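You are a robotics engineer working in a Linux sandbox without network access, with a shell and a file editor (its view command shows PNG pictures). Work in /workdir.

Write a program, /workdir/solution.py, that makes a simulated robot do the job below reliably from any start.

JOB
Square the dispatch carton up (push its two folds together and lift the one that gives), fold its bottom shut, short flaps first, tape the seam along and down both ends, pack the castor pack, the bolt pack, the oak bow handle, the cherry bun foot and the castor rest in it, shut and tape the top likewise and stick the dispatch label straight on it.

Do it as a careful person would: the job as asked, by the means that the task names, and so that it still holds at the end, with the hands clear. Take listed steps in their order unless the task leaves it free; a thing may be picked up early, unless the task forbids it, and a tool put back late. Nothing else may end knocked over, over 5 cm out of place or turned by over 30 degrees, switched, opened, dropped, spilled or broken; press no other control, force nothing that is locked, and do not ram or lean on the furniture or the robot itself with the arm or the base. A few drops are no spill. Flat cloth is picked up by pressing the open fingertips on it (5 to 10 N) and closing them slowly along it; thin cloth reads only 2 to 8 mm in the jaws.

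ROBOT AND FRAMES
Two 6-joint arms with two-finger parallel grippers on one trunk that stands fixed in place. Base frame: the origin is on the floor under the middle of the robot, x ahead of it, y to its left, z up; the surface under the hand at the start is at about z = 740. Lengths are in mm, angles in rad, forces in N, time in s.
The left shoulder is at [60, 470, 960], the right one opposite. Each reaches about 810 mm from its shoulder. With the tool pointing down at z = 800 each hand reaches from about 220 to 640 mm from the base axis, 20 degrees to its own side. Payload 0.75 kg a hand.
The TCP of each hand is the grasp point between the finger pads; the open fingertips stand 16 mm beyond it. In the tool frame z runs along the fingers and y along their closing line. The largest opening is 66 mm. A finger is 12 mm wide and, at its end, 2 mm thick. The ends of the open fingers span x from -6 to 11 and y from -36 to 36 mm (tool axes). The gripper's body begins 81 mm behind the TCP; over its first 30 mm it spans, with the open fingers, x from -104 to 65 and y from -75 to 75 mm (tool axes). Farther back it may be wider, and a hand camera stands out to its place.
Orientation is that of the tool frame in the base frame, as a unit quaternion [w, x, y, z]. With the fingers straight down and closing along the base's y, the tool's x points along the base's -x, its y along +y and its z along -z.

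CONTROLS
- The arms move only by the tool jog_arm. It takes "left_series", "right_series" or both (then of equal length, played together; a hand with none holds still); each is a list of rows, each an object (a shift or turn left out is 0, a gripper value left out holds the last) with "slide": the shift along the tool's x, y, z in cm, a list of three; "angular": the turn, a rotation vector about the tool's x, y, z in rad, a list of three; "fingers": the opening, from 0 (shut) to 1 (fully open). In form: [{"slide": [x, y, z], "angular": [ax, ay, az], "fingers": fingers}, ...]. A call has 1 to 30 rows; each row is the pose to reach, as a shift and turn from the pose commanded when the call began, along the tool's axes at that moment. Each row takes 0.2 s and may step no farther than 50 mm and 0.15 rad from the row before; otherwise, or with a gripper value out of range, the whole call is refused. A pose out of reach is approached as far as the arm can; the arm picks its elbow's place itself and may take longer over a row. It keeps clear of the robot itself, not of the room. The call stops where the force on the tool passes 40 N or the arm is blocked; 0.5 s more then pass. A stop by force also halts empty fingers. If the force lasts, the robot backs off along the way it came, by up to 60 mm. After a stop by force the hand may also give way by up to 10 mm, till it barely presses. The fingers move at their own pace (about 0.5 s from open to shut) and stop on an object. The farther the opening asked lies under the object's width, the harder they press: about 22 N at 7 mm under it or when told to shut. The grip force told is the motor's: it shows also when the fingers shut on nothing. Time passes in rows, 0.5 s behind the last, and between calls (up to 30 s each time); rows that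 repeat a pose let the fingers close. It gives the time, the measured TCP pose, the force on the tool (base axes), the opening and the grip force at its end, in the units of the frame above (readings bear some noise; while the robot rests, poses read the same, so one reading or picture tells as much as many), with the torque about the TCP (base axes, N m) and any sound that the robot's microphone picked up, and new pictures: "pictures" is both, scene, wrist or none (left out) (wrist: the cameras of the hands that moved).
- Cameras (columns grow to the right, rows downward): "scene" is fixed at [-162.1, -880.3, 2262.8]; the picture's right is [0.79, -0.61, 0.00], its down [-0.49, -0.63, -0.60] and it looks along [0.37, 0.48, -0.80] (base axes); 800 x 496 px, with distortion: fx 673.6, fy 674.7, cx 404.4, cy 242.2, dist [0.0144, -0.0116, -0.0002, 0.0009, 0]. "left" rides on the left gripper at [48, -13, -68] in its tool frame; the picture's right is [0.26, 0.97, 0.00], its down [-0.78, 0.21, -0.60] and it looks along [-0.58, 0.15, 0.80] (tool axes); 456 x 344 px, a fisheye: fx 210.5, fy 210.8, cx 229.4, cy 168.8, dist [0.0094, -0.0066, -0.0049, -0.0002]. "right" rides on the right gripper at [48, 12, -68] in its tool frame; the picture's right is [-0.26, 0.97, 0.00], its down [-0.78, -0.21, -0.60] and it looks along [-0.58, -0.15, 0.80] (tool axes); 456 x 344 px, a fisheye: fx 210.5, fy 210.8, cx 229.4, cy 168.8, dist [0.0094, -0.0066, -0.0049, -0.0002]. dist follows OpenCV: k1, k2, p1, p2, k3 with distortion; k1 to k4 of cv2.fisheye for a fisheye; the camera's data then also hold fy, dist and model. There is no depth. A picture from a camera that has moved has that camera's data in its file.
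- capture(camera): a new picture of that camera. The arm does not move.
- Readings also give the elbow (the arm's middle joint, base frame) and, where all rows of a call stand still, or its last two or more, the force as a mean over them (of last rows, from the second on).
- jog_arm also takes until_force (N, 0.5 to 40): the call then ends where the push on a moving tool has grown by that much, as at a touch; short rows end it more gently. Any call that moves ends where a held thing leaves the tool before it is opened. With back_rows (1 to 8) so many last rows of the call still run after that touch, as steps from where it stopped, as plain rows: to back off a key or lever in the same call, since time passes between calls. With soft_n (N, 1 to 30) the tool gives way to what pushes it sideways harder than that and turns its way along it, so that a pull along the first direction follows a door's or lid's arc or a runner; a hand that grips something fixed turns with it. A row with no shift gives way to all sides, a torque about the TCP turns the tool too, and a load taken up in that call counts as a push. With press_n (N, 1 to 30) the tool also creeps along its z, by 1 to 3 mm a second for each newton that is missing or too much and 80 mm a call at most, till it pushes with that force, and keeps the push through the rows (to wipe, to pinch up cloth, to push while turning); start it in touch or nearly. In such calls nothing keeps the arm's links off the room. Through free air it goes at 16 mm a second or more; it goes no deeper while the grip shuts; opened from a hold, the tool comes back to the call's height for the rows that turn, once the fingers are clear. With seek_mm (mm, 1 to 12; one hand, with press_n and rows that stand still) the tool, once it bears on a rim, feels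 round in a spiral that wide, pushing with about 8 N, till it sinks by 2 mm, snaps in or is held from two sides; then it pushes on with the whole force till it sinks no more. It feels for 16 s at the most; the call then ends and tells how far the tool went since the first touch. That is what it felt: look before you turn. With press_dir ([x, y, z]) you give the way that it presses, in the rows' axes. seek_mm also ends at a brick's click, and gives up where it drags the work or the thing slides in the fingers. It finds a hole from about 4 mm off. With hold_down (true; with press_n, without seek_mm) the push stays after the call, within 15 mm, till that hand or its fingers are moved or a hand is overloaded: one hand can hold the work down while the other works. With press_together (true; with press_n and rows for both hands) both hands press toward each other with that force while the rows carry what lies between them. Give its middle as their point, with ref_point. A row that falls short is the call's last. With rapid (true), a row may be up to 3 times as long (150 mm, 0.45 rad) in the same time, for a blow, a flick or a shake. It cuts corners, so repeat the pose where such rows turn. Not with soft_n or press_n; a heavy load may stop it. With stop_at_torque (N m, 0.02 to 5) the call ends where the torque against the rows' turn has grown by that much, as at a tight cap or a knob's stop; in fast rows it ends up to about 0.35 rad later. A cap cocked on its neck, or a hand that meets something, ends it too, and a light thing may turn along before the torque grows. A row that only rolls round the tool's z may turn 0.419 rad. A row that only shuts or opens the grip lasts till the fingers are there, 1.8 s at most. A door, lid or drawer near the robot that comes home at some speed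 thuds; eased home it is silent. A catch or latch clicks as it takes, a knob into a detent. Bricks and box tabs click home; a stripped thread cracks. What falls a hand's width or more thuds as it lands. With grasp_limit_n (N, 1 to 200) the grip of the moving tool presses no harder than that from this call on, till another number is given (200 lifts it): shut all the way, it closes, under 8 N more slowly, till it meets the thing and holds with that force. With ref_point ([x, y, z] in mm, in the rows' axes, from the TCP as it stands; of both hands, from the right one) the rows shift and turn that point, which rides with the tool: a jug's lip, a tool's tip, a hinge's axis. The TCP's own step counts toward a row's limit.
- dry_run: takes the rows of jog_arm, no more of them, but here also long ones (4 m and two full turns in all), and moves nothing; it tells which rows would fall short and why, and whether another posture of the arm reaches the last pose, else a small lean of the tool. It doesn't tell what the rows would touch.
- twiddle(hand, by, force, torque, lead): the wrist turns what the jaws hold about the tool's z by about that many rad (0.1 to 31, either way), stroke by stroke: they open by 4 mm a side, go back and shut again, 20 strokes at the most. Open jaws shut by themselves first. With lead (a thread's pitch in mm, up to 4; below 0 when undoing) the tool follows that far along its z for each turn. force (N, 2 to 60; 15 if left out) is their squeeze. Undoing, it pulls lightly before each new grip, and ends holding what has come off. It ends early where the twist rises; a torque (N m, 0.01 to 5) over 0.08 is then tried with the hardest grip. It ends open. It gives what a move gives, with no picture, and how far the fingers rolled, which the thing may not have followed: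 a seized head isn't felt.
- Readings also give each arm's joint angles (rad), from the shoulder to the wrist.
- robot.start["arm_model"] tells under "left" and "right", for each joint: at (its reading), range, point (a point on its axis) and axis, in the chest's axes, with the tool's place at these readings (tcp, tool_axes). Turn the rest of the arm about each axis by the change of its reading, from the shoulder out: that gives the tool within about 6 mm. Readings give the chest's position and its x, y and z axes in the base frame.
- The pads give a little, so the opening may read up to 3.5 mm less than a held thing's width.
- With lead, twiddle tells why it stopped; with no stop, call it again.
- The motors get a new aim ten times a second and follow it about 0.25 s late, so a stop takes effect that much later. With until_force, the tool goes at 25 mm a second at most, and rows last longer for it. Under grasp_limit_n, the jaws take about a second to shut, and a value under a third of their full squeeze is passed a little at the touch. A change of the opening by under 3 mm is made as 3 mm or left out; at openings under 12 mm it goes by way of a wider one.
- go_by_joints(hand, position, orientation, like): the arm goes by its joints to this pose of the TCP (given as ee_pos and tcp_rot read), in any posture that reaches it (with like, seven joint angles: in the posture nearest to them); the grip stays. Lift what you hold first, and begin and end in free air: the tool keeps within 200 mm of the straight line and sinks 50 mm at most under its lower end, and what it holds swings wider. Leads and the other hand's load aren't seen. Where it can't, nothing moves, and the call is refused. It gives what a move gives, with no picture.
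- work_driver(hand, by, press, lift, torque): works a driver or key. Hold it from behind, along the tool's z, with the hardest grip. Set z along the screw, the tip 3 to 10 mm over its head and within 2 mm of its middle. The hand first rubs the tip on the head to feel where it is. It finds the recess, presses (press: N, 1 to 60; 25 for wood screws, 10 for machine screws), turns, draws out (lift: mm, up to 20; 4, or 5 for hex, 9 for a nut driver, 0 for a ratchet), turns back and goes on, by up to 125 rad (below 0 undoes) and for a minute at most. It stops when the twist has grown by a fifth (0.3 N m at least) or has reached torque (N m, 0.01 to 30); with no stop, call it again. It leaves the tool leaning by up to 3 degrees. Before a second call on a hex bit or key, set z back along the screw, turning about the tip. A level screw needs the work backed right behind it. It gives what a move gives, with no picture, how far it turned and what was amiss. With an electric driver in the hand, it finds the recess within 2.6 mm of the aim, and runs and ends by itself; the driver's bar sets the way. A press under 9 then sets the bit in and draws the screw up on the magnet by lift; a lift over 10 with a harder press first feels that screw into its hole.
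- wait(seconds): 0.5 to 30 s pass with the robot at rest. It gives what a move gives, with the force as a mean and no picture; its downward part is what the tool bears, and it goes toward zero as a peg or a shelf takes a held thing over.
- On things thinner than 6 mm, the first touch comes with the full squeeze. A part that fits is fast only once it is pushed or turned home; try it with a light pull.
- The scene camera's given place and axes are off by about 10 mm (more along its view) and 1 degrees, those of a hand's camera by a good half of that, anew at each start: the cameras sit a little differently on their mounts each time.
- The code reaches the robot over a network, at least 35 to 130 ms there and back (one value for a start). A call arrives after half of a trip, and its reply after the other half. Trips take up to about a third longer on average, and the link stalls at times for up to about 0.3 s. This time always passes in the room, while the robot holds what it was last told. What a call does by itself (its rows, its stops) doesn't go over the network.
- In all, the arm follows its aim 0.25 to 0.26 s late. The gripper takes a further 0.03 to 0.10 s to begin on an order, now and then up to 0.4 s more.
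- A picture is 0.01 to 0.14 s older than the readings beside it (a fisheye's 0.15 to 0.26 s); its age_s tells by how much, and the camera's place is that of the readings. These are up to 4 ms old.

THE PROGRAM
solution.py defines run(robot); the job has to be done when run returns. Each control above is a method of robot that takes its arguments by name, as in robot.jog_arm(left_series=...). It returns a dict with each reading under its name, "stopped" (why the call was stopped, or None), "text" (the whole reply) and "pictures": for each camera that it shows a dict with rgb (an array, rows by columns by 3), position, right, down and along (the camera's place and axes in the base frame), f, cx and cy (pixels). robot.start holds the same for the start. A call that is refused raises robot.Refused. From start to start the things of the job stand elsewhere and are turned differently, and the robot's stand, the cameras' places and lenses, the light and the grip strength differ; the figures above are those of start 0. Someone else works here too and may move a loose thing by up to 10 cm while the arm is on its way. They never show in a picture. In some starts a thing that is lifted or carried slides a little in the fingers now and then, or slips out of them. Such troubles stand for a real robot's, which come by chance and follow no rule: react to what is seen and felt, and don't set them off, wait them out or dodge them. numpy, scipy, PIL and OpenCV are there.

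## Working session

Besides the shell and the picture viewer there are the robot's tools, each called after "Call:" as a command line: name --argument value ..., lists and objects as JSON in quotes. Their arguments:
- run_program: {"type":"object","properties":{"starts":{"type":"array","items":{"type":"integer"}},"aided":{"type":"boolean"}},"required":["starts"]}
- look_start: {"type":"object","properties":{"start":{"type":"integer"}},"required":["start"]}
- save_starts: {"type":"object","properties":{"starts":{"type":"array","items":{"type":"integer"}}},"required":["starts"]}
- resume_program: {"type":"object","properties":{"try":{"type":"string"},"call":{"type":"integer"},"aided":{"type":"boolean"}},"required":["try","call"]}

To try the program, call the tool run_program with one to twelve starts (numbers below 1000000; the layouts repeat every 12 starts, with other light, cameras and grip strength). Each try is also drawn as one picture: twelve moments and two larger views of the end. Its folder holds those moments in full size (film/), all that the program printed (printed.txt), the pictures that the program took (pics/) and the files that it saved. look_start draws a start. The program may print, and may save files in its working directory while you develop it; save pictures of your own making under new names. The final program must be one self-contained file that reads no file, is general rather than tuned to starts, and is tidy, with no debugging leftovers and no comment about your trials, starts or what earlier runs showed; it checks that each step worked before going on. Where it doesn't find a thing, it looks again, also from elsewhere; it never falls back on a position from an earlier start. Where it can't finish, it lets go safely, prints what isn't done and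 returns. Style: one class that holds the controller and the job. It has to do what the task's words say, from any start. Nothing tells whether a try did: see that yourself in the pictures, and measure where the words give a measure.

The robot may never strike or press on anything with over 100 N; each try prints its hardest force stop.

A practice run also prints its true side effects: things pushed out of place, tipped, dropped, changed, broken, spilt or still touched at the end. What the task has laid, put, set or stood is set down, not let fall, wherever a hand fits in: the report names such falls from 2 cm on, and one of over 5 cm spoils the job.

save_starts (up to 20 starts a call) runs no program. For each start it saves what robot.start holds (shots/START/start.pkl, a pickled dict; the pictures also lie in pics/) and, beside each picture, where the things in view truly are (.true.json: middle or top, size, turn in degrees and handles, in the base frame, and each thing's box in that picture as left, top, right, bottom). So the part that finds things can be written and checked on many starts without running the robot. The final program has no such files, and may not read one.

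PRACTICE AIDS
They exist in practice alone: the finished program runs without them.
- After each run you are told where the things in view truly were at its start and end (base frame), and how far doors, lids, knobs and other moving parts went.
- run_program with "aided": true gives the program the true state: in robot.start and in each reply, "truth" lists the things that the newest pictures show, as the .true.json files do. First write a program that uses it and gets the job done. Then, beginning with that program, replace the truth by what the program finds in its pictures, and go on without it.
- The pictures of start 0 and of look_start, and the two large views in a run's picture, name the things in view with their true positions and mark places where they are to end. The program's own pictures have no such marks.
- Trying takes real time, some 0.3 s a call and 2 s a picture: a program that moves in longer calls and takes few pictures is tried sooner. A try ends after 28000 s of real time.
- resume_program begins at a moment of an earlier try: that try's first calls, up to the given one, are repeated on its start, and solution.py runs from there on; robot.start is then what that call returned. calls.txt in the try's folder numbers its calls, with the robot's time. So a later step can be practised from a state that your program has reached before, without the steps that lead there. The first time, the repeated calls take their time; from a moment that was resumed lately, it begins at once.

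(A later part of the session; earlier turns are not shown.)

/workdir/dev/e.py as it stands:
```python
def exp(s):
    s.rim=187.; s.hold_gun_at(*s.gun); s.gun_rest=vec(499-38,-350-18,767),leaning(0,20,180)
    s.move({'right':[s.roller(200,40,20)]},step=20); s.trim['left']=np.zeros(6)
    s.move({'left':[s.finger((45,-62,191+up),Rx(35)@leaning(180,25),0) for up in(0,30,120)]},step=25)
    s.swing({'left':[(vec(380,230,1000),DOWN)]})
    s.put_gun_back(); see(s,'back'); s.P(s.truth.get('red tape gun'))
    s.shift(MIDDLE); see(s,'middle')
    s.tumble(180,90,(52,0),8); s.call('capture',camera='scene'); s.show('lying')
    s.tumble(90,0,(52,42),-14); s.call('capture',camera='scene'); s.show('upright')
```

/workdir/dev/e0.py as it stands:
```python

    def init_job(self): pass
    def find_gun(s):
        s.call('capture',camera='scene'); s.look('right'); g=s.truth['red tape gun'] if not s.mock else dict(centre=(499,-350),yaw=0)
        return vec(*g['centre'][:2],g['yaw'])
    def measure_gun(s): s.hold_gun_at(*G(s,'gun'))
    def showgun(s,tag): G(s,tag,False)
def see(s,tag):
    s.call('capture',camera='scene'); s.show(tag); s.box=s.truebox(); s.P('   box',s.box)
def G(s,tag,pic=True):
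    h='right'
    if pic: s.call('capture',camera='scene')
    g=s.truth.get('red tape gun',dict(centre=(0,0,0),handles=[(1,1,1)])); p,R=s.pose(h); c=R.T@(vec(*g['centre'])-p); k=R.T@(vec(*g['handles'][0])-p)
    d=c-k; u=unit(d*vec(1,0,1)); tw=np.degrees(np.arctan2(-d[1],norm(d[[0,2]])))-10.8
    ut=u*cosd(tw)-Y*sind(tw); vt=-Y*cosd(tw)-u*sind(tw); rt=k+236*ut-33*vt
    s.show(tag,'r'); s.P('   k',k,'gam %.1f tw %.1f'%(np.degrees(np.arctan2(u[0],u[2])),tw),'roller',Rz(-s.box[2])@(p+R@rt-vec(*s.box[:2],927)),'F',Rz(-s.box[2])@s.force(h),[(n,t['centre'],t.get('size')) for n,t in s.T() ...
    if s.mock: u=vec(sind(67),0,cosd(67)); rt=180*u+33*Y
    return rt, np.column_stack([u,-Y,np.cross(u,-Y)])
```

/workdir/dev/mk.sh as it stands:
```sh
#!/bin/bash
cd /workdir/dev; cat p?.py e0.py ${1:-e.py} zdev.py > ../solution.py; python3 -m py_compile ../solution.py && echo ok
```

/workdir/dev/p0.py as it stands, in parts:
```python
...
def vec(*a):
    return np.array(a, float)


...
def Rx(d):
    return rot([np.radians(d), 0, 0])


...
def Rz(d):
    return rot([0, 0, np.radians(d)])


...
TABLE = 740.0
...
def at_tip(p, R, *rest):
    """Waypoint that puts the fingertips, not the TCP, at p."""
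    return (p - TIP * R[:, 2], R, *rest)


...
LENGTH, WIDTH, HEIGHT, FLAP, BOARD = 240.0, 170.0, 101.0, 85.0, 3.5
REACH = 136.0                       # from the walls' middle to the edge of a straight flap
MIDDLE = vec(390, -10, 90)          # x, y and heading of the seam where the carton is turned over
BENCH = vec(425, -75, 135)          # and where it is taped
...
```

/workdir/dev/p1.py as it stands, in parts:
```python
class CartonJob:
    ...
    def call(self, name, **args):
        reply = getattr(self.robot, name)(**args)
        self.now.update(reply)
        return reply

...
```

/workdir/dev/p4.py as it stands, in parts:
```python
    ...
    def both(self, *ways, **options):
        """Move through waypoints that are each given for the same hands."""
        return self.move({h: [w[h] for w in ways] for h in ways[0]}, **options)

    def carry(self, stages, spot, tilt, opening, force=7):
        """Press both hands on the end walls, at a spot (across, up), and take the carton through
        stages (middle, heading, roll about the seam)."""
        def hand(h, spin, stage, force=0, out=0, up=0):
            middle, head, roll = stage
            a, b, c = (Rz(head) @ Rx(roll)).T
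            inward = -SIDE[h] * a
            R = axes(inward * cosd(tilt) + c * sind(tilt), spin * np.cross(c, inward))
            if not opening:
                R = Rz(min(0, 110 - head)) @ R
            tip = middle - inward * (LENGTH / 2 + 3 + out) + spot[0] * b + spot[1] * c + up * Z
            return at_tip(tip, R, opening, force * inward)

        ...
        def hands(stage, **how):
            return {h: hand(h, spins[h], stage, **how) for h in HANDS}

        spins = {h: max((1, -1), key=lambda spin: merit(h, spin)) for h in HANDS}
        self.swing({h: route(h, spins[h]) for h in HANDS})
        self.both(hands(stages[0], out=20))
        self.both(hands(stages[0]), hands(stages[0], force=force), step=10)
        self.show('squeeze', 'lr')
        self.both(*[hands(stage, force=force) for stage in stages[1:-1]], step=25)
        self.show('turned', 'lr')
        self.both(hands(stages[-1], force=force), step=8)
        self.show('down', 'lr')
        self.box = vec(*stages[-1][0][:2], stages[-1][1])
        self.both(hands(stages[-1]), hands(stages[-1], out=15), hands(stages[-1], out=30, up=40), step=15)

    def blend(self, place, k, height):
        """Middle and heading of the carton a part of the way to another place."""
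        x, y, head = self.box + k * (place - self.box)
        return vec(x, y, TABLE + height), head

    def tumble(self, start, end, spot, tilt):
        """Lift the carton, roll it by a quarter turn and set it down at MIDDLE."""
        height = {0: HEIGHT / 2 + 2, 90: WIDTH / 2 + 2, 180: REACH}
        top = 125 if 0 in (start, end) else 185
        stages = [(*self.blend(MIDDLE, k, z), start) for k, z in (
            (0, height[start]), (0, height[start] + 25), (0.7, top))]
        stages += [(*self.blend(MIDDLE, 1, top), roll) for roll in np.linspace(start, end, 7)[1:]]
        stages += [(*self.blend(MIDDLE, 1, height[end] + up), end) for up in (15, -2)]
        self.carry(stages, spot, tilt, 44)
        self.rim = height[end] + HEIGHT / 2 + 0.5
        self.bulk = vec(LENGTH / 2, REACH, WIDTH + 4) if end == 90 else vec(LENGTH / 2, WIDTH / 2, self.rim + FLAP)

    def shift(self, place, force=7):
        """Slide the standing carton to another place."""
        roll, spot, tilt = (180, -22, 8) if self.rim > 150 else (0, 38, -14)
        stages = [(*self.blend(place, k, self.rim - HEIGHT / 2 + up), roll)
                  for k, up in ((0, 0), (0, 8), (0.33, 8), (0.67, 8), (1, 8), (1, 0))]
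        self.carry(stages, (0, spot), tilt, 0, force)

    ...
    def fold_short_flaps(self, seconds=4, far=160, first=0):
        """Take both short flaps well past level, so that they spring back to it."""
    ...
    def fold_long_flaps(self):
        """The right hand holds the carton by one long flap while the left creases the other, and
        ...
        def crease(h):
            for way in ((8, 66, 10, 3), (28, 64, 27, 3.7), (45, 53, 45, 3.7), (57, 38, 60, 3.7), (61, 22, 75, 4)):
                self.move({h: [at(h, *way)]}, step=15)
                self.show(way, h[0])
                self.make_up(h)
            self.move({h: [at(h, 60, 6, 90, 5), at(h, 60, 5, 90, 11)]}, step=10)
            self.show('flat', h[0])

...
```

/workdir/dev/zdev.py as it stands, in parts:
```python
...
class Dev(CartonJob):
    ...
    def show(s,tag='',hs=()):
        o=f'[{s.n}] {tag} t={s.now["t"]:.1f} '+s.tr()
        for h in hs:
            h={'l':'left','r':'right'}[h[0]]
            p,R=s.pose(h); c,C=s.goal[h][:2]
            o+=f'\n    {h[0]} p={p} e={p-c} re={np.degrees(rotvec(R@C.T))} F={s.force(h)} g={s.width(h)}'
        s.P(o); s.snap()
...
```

```bash
cd /workdir && python3 - <<'E'
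s=open('dev/p4.py').read()
i=s.index("    def tumble"); j=s.index("    def shift")
s=s[:i]+'''    def tumble(self, start, spot, tilt):
        """Tip the carton a quarter turn away from the robot, over an edge that stays on the
        table, and bring it back to MIDDLE."""
        edge = {90: vec(0, -88, REACH), 180: vec(0, 88, REACH), 270: vec(0, 88, -53)}[start]
        pivot = vec(440, MIDDLE[1], TABLE)
        arc = [(pivot - Rz(90) @ Rx(roll) @ edge, 90, roll) for roll in range(start, start + 91, 10)]
        before, after = arc[0][0][2] - TABLE, arc[-1][0][2] - TABLE
        stages = [(*self.blend(vec(*arc[0][0][:2], 90), k, before + up), start, 0)
                  for k, up in ((0, 0), (0, 8), (0.5, 8), (1, 8))]
        stages += [(*stage, 1.5) for stage in arc]
        stages += [(vec(x, MIDDLE[1], TABLE + after + up), 90, start + 90, 0)
                   for x, up in ((arc[-1][0][0], 6), (MIDDLE[0], 6), (MIDDLE[0], 0))]
        self.carry(stages, spot, tilt, 44)
        self.rim = after + 51
        self.bulk = vec(LENGTH / 2, WIDTH / 2, self.rim + FLAP) if start != 180 else vec(LENGTH / 2, REACH, WIDTH)

'''+s[j:]
s=s.replace("self.rim - HEIGHT / 2 + up), roll)","self.rim - 51 + up), roll, 0)").replace("middle, head, roll = stage","middle, head, roll, down = stage").replace("return at_tip(tip, R, opening, force * inward)","return at_tip(tip, R, opening, force * inward - down * Z)").replace("stages (middle, heading, roll about the seam)","stages (middle, heading, roll about the seam, push downward)")
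s=s.replace('''        self.both(*[hands(stage, force=force) for stage in stages[1:-1]], step=25)
        self.show('turned', 'lr')
''','''        for k in range(1,len(stages)-1,3):
          self.both(*[hands(stage, force=force) for stage in stages[:-1][k:k+3]], step=25)
          self.show(stages[:-1][k:k+3][-1][2])
''')
open('dev/p4.py','w').write(s)
open('dev/e.py','w').write('''def exp(s):
    see(s,'middle')
    s.tumble(180,(-52,0),8); s.call('capture',camera='scene'); s.show('lying')
    s.tumble(270,(-52,42),-14); see(s,'upright')
''')
E
sh dev/mk.sh && python3 dev/mock.py runs/056_start6 141; grep mock /tmp/mock/log.txt
```

```text
ok
real 0 s, sim 344 s
  mock 143 l:[21, 20, 132, -75, -73, 27] m32 r:[18, 19, 134, 102, 75, -153] m22
  mock 144 l:[24, 30, 130, -70, -75, 19] m30 r:[20, 30, 132, 107, 76, -162] m13
  mock 145 l:[27, 31, 128, -67, -73, 19] m32 r:[24, 30, 130, 110, 75, -161] m14
  mock 146 l:[31, 27, 136, -63, -73, 16] m32 r:[27, 26, 138, 114, 75, -165] m10
  mock 147 l:[25, 26, 124, -74, -72, 49] m33 r:[22, 25, 125, 103, 74, -131] m44
  mock 148 l:[19, 37, 98, -85, -77, 96] m28 r:[16, 36, 99, 94, 79, -85] m34
  mock 149 l:[15, 58, 65, -87, -83, 137] m12 r:[13, 57, 67, 92, 85, -44] m13
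  mock 150 l:[22, 41, 110, -78, -83, 118] m22 r:[19, 40, 112, 100, 85, -62] m30
  mock 151 l:[22, 42, 110, -78, -84, 118] m21 r:[19, 41, 111, 100, 85, -63] m29
  mock 152 l:[17, 34, 114, -82, -85, 122] m20 r:[14, 34, 115, 96, 87, -59] m36
  mock 155 l:[25, 22, 140, -52, -79, -76] m26 r:[21, 22, 141, -56, -80, -76] m25
  mock 156 l:[28, 34, 136, -48, -83, -83] m22 r:[24, 34, 138, -52, -85, -83] m20
  mock 157 l:[32, 34, 134, -45, -82, -82] m23 r:[28, 34, 136, -48, -83, -83] m22
  mock 158 l:[32, 32, 135, -44, -81, -81] m24 r:[29, 32, 137, -48, -83, -82] m22
  mock 159 l:[27, 29, 126, -54, -70, -50] m35 r:[24, 28, 128, -57, -71, -51] m34
  mock 160 l:[21, 36, 104, -74, -63, -1] m35 r:[18, 35, 105, -76, -65, -2] m35
  mock 161 l:[17, 53, 74, -90, -67, 44] m17 r:[15, 52, 76, -91, -68, 43] m18
  mock 162 l:[21, 42, 105, -80, -67, 34] m28 r:[18, 41, 107, -82, -68, 33] m29
  mock 163 l:[21, 43, 105, -80, -67, 33] m27 r:[18, 42, 106, -82, -68, 32] m28
  mock 164 l:[17, 35, 108, -85, -69, 37] m35 r:[14, 35, 110, -87, -70, 37] m35
```

Call:
resume_program --try "056_start6" --call 141 --aided true

```text
start 6: the program ran to its end; ended at 347 s after 24 calls; force stops 0; side effects: none; picture: runs/057_start6/film.png
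truly, at the start (base frame, mm): dispatch carton middle [490.0, 40.0, 742.0], turned -90.0 degrees; castor pack middle [709.0, 243.0, 757.0], turned -111.0 degrees; dispatch carton inside top [445.0, 40.0, 828.0], turned -90.0 degrees; bolt pack middle [554.0, 308.0, 755.0], turned 55.0 degrees; oak bow handle middle [440.0, 267.0, 755.0], turned -149.0 degrees; cherry bun foot middle [407.0, 397.0, 759.0], turned -148.0 degrees; castor rest middle [327.0, 278.0, 749.0], turned -41.0 degrees; dispatch label middle [575.0, -490.0, 815.0], turned -90.0 degrees; dispatch carton back bottom flap middle [396.0, -130.0, 752.0], turned to 0.0 degrees (shut 90.0, open 0.0); dispatch carton front bottom flap middle [396.0, 40.0, 742.0], turned to 0.0 degrees (shut 90.0, open 0.0); dispatch carton left bottom flap middle [400.0, 75.0, 749.0], turned to 0.0 degrees (shut 90.0, open 0.0); dispatch carton back wall middle [490.0, -130.0, 752.0], turned to 178.0 degrees (shut 90.0, open 0.0); dispatch carton left wall middle [490.0, 75.0, 749.0], turned to 2.0 degrees (shut 90.0, open 0.0); dispatch carton left top flap middle [580.0, 75.0, 749.0], turned to 0.0 degrees (shut 90.0, open 0.0); dispatch carton back top flap middle [584.0, -130.0, 752.0], turned to 0.0 degrees (shut 90.0, open 0.0); dispatch carton front top flap middle [584.0, 40.0, 742.0], turned to 0.0 degrees (shut 90.0, open 0.0)
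truly, at the end (base frame, mm): dispatch carton middle [486.0, -13.0, 792.0], turned -91.0 degrees; castor pack middle [709.0, 243.0, 757.0], turned -111.0 degrees; bolt pack middle [554.0, 308.0, 755.0], turned 55.0 degrees; oak bow handle middle [440.0, 267.0, 755.0], turned -149.0 degrees; cherry bun foot middle [407.0, 397.0, 759.0], turned -148.0 degrees; castor rest middle [327.0, 278.0, 749.0], turned -41.0 degrees; dispatch label middle [575.0, -490.0, 815.0], turned -90.0 degrees; dispatch carton left top flap middle [402.0, 110.0, 882.0], turned to 0.0 degrees (shut 90.0, open 0.0); dispatch carton right top flap middle [397.0, -134.0, 882.0], turned to 0.1 degrees (shut 90.0, open 0.0); dispatch carton left wall middle [402.0, 110.0, 792.0], turned to 89.7 degrees (shut 90.0, open 0.0); dispatch carton right wall middle [397.0, -134.0, 792.0], turned to 89.7 degrees (shut 90.0, open 0.0); dispatch carton left bottom flap middle [401.0, 67.0, 746.0], turned to 89.9 degrees (shut 90.0, open 0.0); dispatch carton right bottom flap middle [398.0, -91.0, 746.0], turned to 89.9 degrees (shut 90.0, open 0.0); dispatch carton front top flap middle [486.0, -13.0, 886.0], turned to 0.6 degrees (shut 90.0, open 0.0); red tape gun middle [500.0, -356.0, 769.0], turned -2.0 degrees; dispatch carton front bottom flap middle [443.0, -12.0, 742.0], turned to 90.1 degrees (shut 90.0, open 0.0)
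truly, parts that move: dispatch carton back bottom flap turns from 90 (shut) to 0 (open) degrees: 0 at the start, 0 to 90.3 on the way, 90.1 at the end; dispatch carton front bottom flap turns from 90 (shut) to 0 (open) degrees: 0 at the start, 0 to 90.2 on the way, 90.1 at the end; dispatch carton left bottom flap turns from 90 (shut) to 0 (open) degrees: 0 at the start, 0 to 90.1 on the way, 89.9 at the end; dispatch carton back wall turns from 90 (shut) to 0 (open) degrees: 178 at the start, 90.3 to 178 on the way, 90.3 at the end; dispatch carton left wall turns from 90 (shut) to 0 (open) degrees: 2 at the start, 2 to 89.7 on the way, 89.7 at the end; dispatch carton left top flap turns from 90 (shut) to 0 (open) degrees: 0 at the start, 0 to 0 on the way, 0 at the end; dispatch carton back top flap turns from 90 (shut) to 0 (open) degrees: 0 at the start, 0 to 1.4 on the way, 1.2 at the end; dispatch carton front top flap turns from 90 (shut) to 0 (open) degrees: 0 at the start, 0 to 1.1 on the way, 0.6 at the end
```

```bash
cd /workdir && cat $(dev/L)/log.txt | sed -E 's/ (lbo|rbo|fbo|babo)=90//g' | cut -c1-220
```

```text
resumed 141 0.8
[142] middle t=307.9 C[314, -11, 876] y-91 t90 a=89.7 
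   box [400.5 -13.   89. ]
[145] squeeze t=311.9 C[315, -13, 876] y-91 t90 a=89.7 
    l p=[353.2 127.8 877.6] e=[ 2.2  1.  -0.6] re=[0.  0.1 0.5] F=[-0.6 11.4  1.5] g=43.9
    r p=[ 346.2 -151.7  877.2] e=[ 0.1 -0.8 -1. ] re=[ 0.1  0.3 -0.2] F=[ -3.9 -11.7   4.3] g=44.5
[146] 180 t=313.6 C[264, -10, 883] y-90 t91 a=89.7 
[147] 200 t=315.2 C[322, -12, 928] y-90 t110 a=89.7 
[148] 230 t=317.1 C[432, -13, 965] y-91 t140 a=89.7 
[149] 260 t=318.9 C[546, -15, 941] y-92 t169 a=89.7 
[150] 270 t=321.7 C[397, -13, 924] y-92 t179 a=89.7 
[151] down t=322.7 C[396, -14, 920] y-92 t178 a=89.7 
    l p=[392.2 129.5 877.3] e=[ 0.   0.7 -2.7] re=[0.3 0.1 0.1] F=[-1.8 11.  -0.6] g=43.9
    r p=[ 391.7 -148.4  878.3] e=[-0.5  0.5 -1.7] re=[ 0.1 -0.1 -0.2] F=[-2.9 -9.6  0.4] g=44.2
[153] lying t=324.3 C[399, -13, 915] y-92 t180 a=89.7 
[157] squeeze t=334.9 C[401, -14, 915] y-92 t180 a=89.7 
    l p=[347.6 129.3 880. ] e=[ 3.4  0.8 -0. ] re=[-0.1  0.2  0.4] F=[-0.9  9.4  1.6] g=43.5
    r p=[ 344.3 -149.2  880.4] e=[ 0.2 -0.6  0.4] re=[ 0.1  0.1 -0.2] F=[-2.2 -9.5  3.6] g=43.9
[158] 270 t=336.1 C[397, -12, 922] y-91 t180 a=89.7 
[159] 290 t=337.8 C[459, -13, 922] y-91 t162 a=89.7 
[160] 320 t=339.7 C[552, -14, 893] y-91 t131 a=89.7 
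[161] 350 t=341.6 C[610, -16, 813] y-91 t97 a=89.7 
[162] 360 t=344.0 C[486, -13, 792] y-91 t90 a=89.7 
[163] down t=344.9 C[486, -13, 792] y-91 t90 a=89.7 
    l p=[441.9 129.7 842.1] e=[-0.1  1.2  3.2] re=[-0.3 -0.   0.1] F=[-3.  13.5  5.7] g=43.5
    r p=[ 439.8 -147.1  843.1] e=[-2.2  1.4  4.3] re=[ 0.5 -0.1  0.3] F=[ -2.9 -12.7   6.3] g=44.5
[165] upright t=346.5 C[486, -13, 792] y-91 t90 a=89.7 
   box [399.  -11.5  89. ]
real 53 s, sim 346 s
```

```bash
cd /workdir
cat > dev/e.py <<'E'
def exp(s):
    see(s,'upright')
    s.fold_short_flaps(far=130); see(s,'short')
    s.fold_long_flaps(); see(s,'long')
E
sh dev/mk.sh && python3 dev/mock.py runs/057_start6 165; grep mock /tmp/mock/log.txt
```

```text
ok
Traceback run:984 exp:922 fold_long_flaps:822 swing:466 Trouble('the left hand cannot reach [509.  16. 982.]')
real 0 s, sim 362 s

  mock 167 l:[28, 14, 112, 55, 46, 36] m56 r:[25, 13, 114, 55, 48, 34] m57
  mock 168 l:[45, 33, 89, 18, 46, 79] m37 r:[43, 31, 93, 19, 45, 76] m39
  mock 170 l:[32, 9, 102, 33, 56, 61] m61 r:[29, 8, 104, 34, 57, 58] m62
```

```bash
cd /workdir && cat > dev/e.py <<'E'
def exp(s):
    see(s,'upright')
    s.fold_short_flaps(far=130); see(s,'short')
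    s.shift(BENCH); see(s,'bench')
    s.fold_long_flaps(); see(s,'long')
E
python3 - <<'E'
s=open('/workdir/dev/p4.py').read()
s=s.replace('''        for k in range(1,len(stages)-1,3):
          self.both(*[hands(stage, force=force) for stage in stages[:-1][k:k+3]], step=25)
          self.show(stages[:-1][k:k+3][-1][2])
''','''        self.both(*[hands(stage, force=force) for stage in stages[1:-1]], step=25)
''').replace("self.show(way, h[0])","self.show(way)")
open('/workdir/dev/p4.py','w').write(s)
E
sh dev/mk.sh && python3 dev/mock.py runs/057_start6 165; grep mock /tmp/mock/log.txt | cut -c1-100 | awk 'NR>3' | head -14
```

```text
ok
real 1 s, sim 404 s
  mock 172 l:[19, 29, 121, -81, -69, 31] m36 r:[16, 29, 122, -83, -70, 30] m35
  mock 173 l:[21, 38, 118, -76, -69, 24] m32 r:[18, 38, 119, -79, -70, 23] m32
  mock 174 l:[24, 39, 116, -74, -67, 25] m31 r:[21, 38, 118, -76, -69, 24] m32
  mock 175 l:[52, 35, 123, -22, -56, 8] m35 r:[12, 59, 65, -106, -89, 55] m11
  mock 176 l:[52, 37, 123, -21, -57, 8] m33 r:[12, 60, 65, -106, -88, 54] m10
  mock 177 l:[52, 27, 131, -21, -55, 8] m43 r:[9, 59, 59, -107, -93, 60] m11
  mock 179 l:[40, 35, 60, 22, 57, -7] m35 r:[45, 19, 78, 0, 83, 90] m43
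  mock 180 l:[41, 37, 67, 24, 48, -12] m33 r:[45, 22, 87, 0, 71, 90] m48
  mock 181 r:[45, 22, 87, 0, 71, 90] m48
  mock 182 l:[44, 37, 68, 22, 46, -7] m33
  mock 183 l:[46, 37, 68, 21, 45, -5] m33
  mock 184 l:[48, 38, 69, 20, 43, -3] m32
  mock 185 l:[50, 39, 70, 20, 41, -2] m31
  mock 186 l:[50, 40, 71, 21, 39, -3] m30
```

Call:
resume_program --try "057_start6" --call 165 --aided true

```text
start 6: the program ran to its end; ended at 412 s after 32 calls; force stops 4, the hardest at 44 N; side effects: none; picture: runs/058_start6/film.png
truly, at the start (base frame, mm): dispatch carton middle [490.0, 40.0, 742.0], turned -90.0 degrees; castor pack middle [709.0, 243.0, 757.0], turned -111.0 degrees; dispatch carton inside top [445.0, 40.0, 828.0], turned -90.0 degrees; bolt pack middle [554.0, 308.0, 755.0], turned 55.0 degrees; oak bow handle middle [440.0, 267.0, 755.0], turned -149.0 degrees; cherry bun foot middle [407.0, 397.0, 759.0], turned -148.0 degrees; castor rest middle [327.0, 278.0, 749.0], turned -41.0 degrees; dispatch label middle [575.0, -490.0, 815.0], turned -90.0 degrees; dispatch carton back bottom flap middle [396.0, -130.0, 752.0], turned to 0.0 degrees (shut 90.0, open 0.0); dispatch carton front bottom flap middle [396.0, 40.0, 742.0], turned to 0.0 degrees (shut 90.0, open 0.0); dispatch carton left bottom flap middle [400.0, 75.0, 749.0], turned to 0.0 degrees (shut 90.0, open 0.0); dispatch carton back wall middle [490.0, -130.0, 752.0], turned to 178.0 degrees (shut 90.0, open 0.0); dispatch carton left wall middle [490.0, 75.0, 749.0], turned to 2.0 degrees (shut 90.0, open 0.0); dispatch carton left top flap middle [580.0, 75.0, 749.0], turned to 0.0 degrees (shut 90.0, open 0.0); dispatch carton back top flap middle [584.0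, -130.0, 752.0], turned to 0.0 degrees (shut 90.0, open 0.0); dispatch carton front top flap middle [584.0, 40.0, 742.0], turned to 0.0 degrees (shut 90.0, open 0.0)
truly, at the end (base frame, mm): dispatch carton middle [532.0, 22.0, 792.0], turned -49.0 degrees; castor pack middle [709.0, 243.0, 757.0], turned -111.0 degrees; bolt pack middle [554.0, 308.0, 755.0], turned 55.0 degrees; oak bow handle middle [440.0, 267.0, 755.0], turned -149.0 degrees; cherry bun foot middle [407.0, 397.0, 759.0], turned -148.0 degrees; castor rest middle [327.0, 278.0, 749.0], turned -41.0 degrees; dispatch carton front top flap middle [531.0, 22.0, 886.0], turned to 1.5 degrees (shut 90.0, open 0.0); dispatch carton back top flap middle [402.0, -91.0, 886.0], turned to 1.4 degrees (shut 90.0, open 0.0); dispatch carton left top flap middle [414.0, 26.0, 853.0], turned to 71.5 degrees (shut 90.0, open 0.0); dispatch carton back wall middle [402.0, -92.0, 792.0], turned to 90.2 degrees (shut 90.0, open 0.0); dispatch carton right top flap middle [520.0, -96.0, 852.0], turned to 73.2 degrees (shut 90.0, open 0.0); dispatch carton left wall middle [387.0, 57.0, 792.0], turned to 89.8 degrees (shut 90.0, open 0.0); dispatch carton front bottom flap middle [500.0, -6.0, 742.0], turned to 90.0 degrees (shut 90.0, open 0.0); dispatch carton right wall middle [547.0, -127.0, 792.0], turned to 89.8 degrees (shut 90.0, open 0.0); dispatch carton back bottom flap middle [434.0, -64.0, 742.0], turned to 90.0 degrees (shut 90.0, open 0.0); dispatch carton left bottom flap middle [415.0, 24.0, 745.0], turned to 89.7 degrees (shut 90.0, open 0.0)
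truly, parts that move: dispatch carton back bottom flap turns from 90 (shut) to 0 (open) degrees: 0 at the start, 0 to 90.2 on the way, 90 at the end; dispatch carton front bottom flap turns from 90 (shut) to 0 (open) degrees: 0 at the start, 0 to 90.2 on the way, 90 at the end; dispatch carton left bottom flap turns from 90 (shut) to 0 (open) degrees: 0 at the start, 0 to 90 on the way, 89.7 at the end; dispatch carton back wall turns from 90 (shut) to 0 (open) degrees: 178 at the start, 89.9 to 178 on the way, 90.2 at the end; dispatch carton left wall turns from 90 (shut) to 0 (open) degrees: 2 at the start, 2 to 90.1 on the way, 89.8 at the end; dispatch carton left top flap turns from 90 (shut) to 0 (open) degrees: 0 at the start, 0 to 122.5 on the way, 71.5 at the end; dispatch carton back top flap turns from 90 (shut) to 0 (open) degrees: 0 at the start, -0.1 to 7.8 on the way, 1.4 at the end; dispatch carton front top flap turns from 90 (shut) to 0 (open) degrees: 0 at the start, 0 to 8.1 on the way, 1.5 at the end
```

```bash
cd /workdir && cat $(dev/L)/log.txt | sed -E 's/ (lbo|rbo|fbo|babo)=90//g' | cut -c1-220
```

```text
resumed 165 1.0
[166] upright t=346.6 C[486, -13, 792] y-91 t90 a=89.7 
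   box [399.  -11.5  89. ]
[169] 140 t=360.6 C[486, -14, 792] y-91 t90 a=89.7 lt=122 rt=126 
    l p=[403.9  73.3 830.3] e=[3.4 0.4 1.4] re=[ 0.1 -0.2  0.3] F=[-1.8  0.8  4.5] g=0.0
    r p=[400.5 -94.3 829.3] e=[3.  1.6 0.4] re=[ 0.3 -0.2 -0.1] F=[-1.2 -0.7  2.9] g=0.0
[171] short t=363.2 C[486, -14, 792] y-91 t90 a=89.7 lt=72 rt=74 
   box [399. -13.  89.]
[174] squeeze t=371.1 C[486, -17, 792] y-91 t90 a=89.7 lt=72 rt=74 
    l p=[403.3 126.2 834.5] e=[ 1.9  0.6 -0.4] re=[-0.   0.1  0.2] F=[-0.6 10.6  0.9] g=0.0
    r p=[ 398.8 -151.7  835.4] e=[ 2.2 -0.2  0.5] re=[ 0.1  0.  -0.4] F=[ -3.7 -13.2   4.4] g=0.0
[176] down t=374.2 C[486, -25, 792] y-44 t90 a=89.7 lt=71 rt=73 
    l p=[331.4  26.4 833.1] e=[-1.3 -0.2 -1.8] re=[ 0.2 -0.1 -0.3] F=[-7.4  7.5  1. ] g=0.0
    r p=[ 520.5 -177.7  835. ] e=[ 3.2 -1.1  0.1] re=[-0.1 -0.3 -0.1] F=[ 1.5 -6.8  1.8] g=0.0
[178] bench t=375.9 C[487, -26, 792] y-44 t90 a=89.7 lt=71 rt=73 
   box [426. -88. 136.]
[182] (8, 66, 10, 3) t=385.9 C[487, -28, 793] y-45 t90 a=89.7 ft=7 lt=71 rt=73 
[183] (28, 64, 27, 3.7) t=386.9 C[488, -30, 794] y-45 t91 a=90 ft=8 lt=71 rt=73 
[184] (45, 53, 45, 3.7) t=387.9 C[487, -37, 797] y-46 t92 a=90 bat=6 ft=8 lt=72 rt=73 
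  >> 185 stopped in row 2 (left hand): the arm was blocked; the commanded pose is now the measured one
[185] (57, 38, 60, 3.7) t=389.1 C[485, -40, 792] y-46 t90 a=90 bat=4 ft=6 lt=72 rt=73 
  >> 186 stopped in row 6 (left hand): the arm was blocked; the commanded pose is now the measured one
[186] (61, 22, 75, 4) t=390.8 C[480, -47, 792] y-45 t90 a=90 bat=6 ft=7 lt=72 rt=74 
  >> 187 stopped in row 7 (left hand): the arm was blocked; the commanded pose is now the measured one
[187] flat t=392.8 C[478, -51, 792] y-45 t90 a=90.1 bat=5 ft=7 lt=72 rt=74 
    l p=[464.7 -29.4 914.7] e=[0. 0. 0.] re=[0. 0. 0.] F=[1.7 0.3 0.7] g=0.0
[189] (8, 66, 10, 3) t=397.2 C[489, -39, 792] y-45 t90 a=90 bat=7 ft=8 lt=71 rt=73 
[190] (28, 64, 27, 3.7) t=398.3 C[508, -22, 792] y-46 t90 a=90 bat=8 ft=8 lt=71 rt=73 
  >> 191 stopped in row 2 (right hand): the force on the tool passed its limit at 40 N (the readings are from after the stop); the commanded pose is now the me
[191] (45, 53, 45, 3.7) t=399.7 C[523, -9, 792] y-47 t90 a=89.9 bat=8 ft=7 lt=72 rt=73 
  >> 192 stopped in row 4 (right hand): the force on the tool passed its limit at 42 N (the readings are from after the stop); the commanded pose is now the me
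[192] (57, 38, 60, 3.7) t=401.3 C[546, 16, 792] y-50 t90 a=89.9 bat=8 ft=6 lt=72 rt=73 
  >> 193 stopped in row 5 (right hand): the force on the tool passed its limit at 42 N (the readings are from after the stop); the commanded pose is now the me
[193] (61, 22, 75, 4) t=403.2 C[554, 26, 792] y-52 t90 a=89.8 bat=8 ft=6 lt=72 rt=73 
  >> 194 stopped in row 8 (right hand): the force on the tool passed its limit at 44 N (the readings are from after the stop); the commanded pose is now the me
[194] flat t=405.3 C[558, 32, 792] y-53 t90 a=89.8 bat=8 ft=6 lt=72 rt=73 
    r p=[427.9 -89.3 938.6] e=[0. 0. 0.] re=[0. 0. 0.] F=[-2.4 -3.2  2.9] g=0.0
[197] long t=411.9 C[532, 22, 792] y-49 t90 a=89.8 lt=72 rt=73 
   box [467. -35. 131.]
real 102 s, sim 412 s
```

```bash
cd /workdir && ls && ls dev && wc -l dev/p?.py dev/e*.py dev/zdev.py
```

```text
__pycache__
dev
pics
runs
shots
solution.py
start0
L
core.py
e.py
e0.py
e1.py
e_full.py
e_gun.py
e_tape.py
film.py
fit1.py
fit2.py
fitk.py
last.py
lib.py
mk.sh
mock.py
mont.py
p0.py
p1.py
p2.py
p3.py
p4.py
p5.py
rec.py
resume.txt
scan.py
zdev.py
  283 dev/p0.py
  233 dev/p1.py
  119 dev/p2.py
   71 dev/p3.py
  123 dev/p4.py
   69 dev/p5.py
    5 dev/e.py
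   18 dev/e0.py
   20 dev/e1.py
   17 dev/e_full.py
   29 dev/e_gun.py
   35 dev/e_tape.py
   64 dev/zdev.py
 1086 total
```

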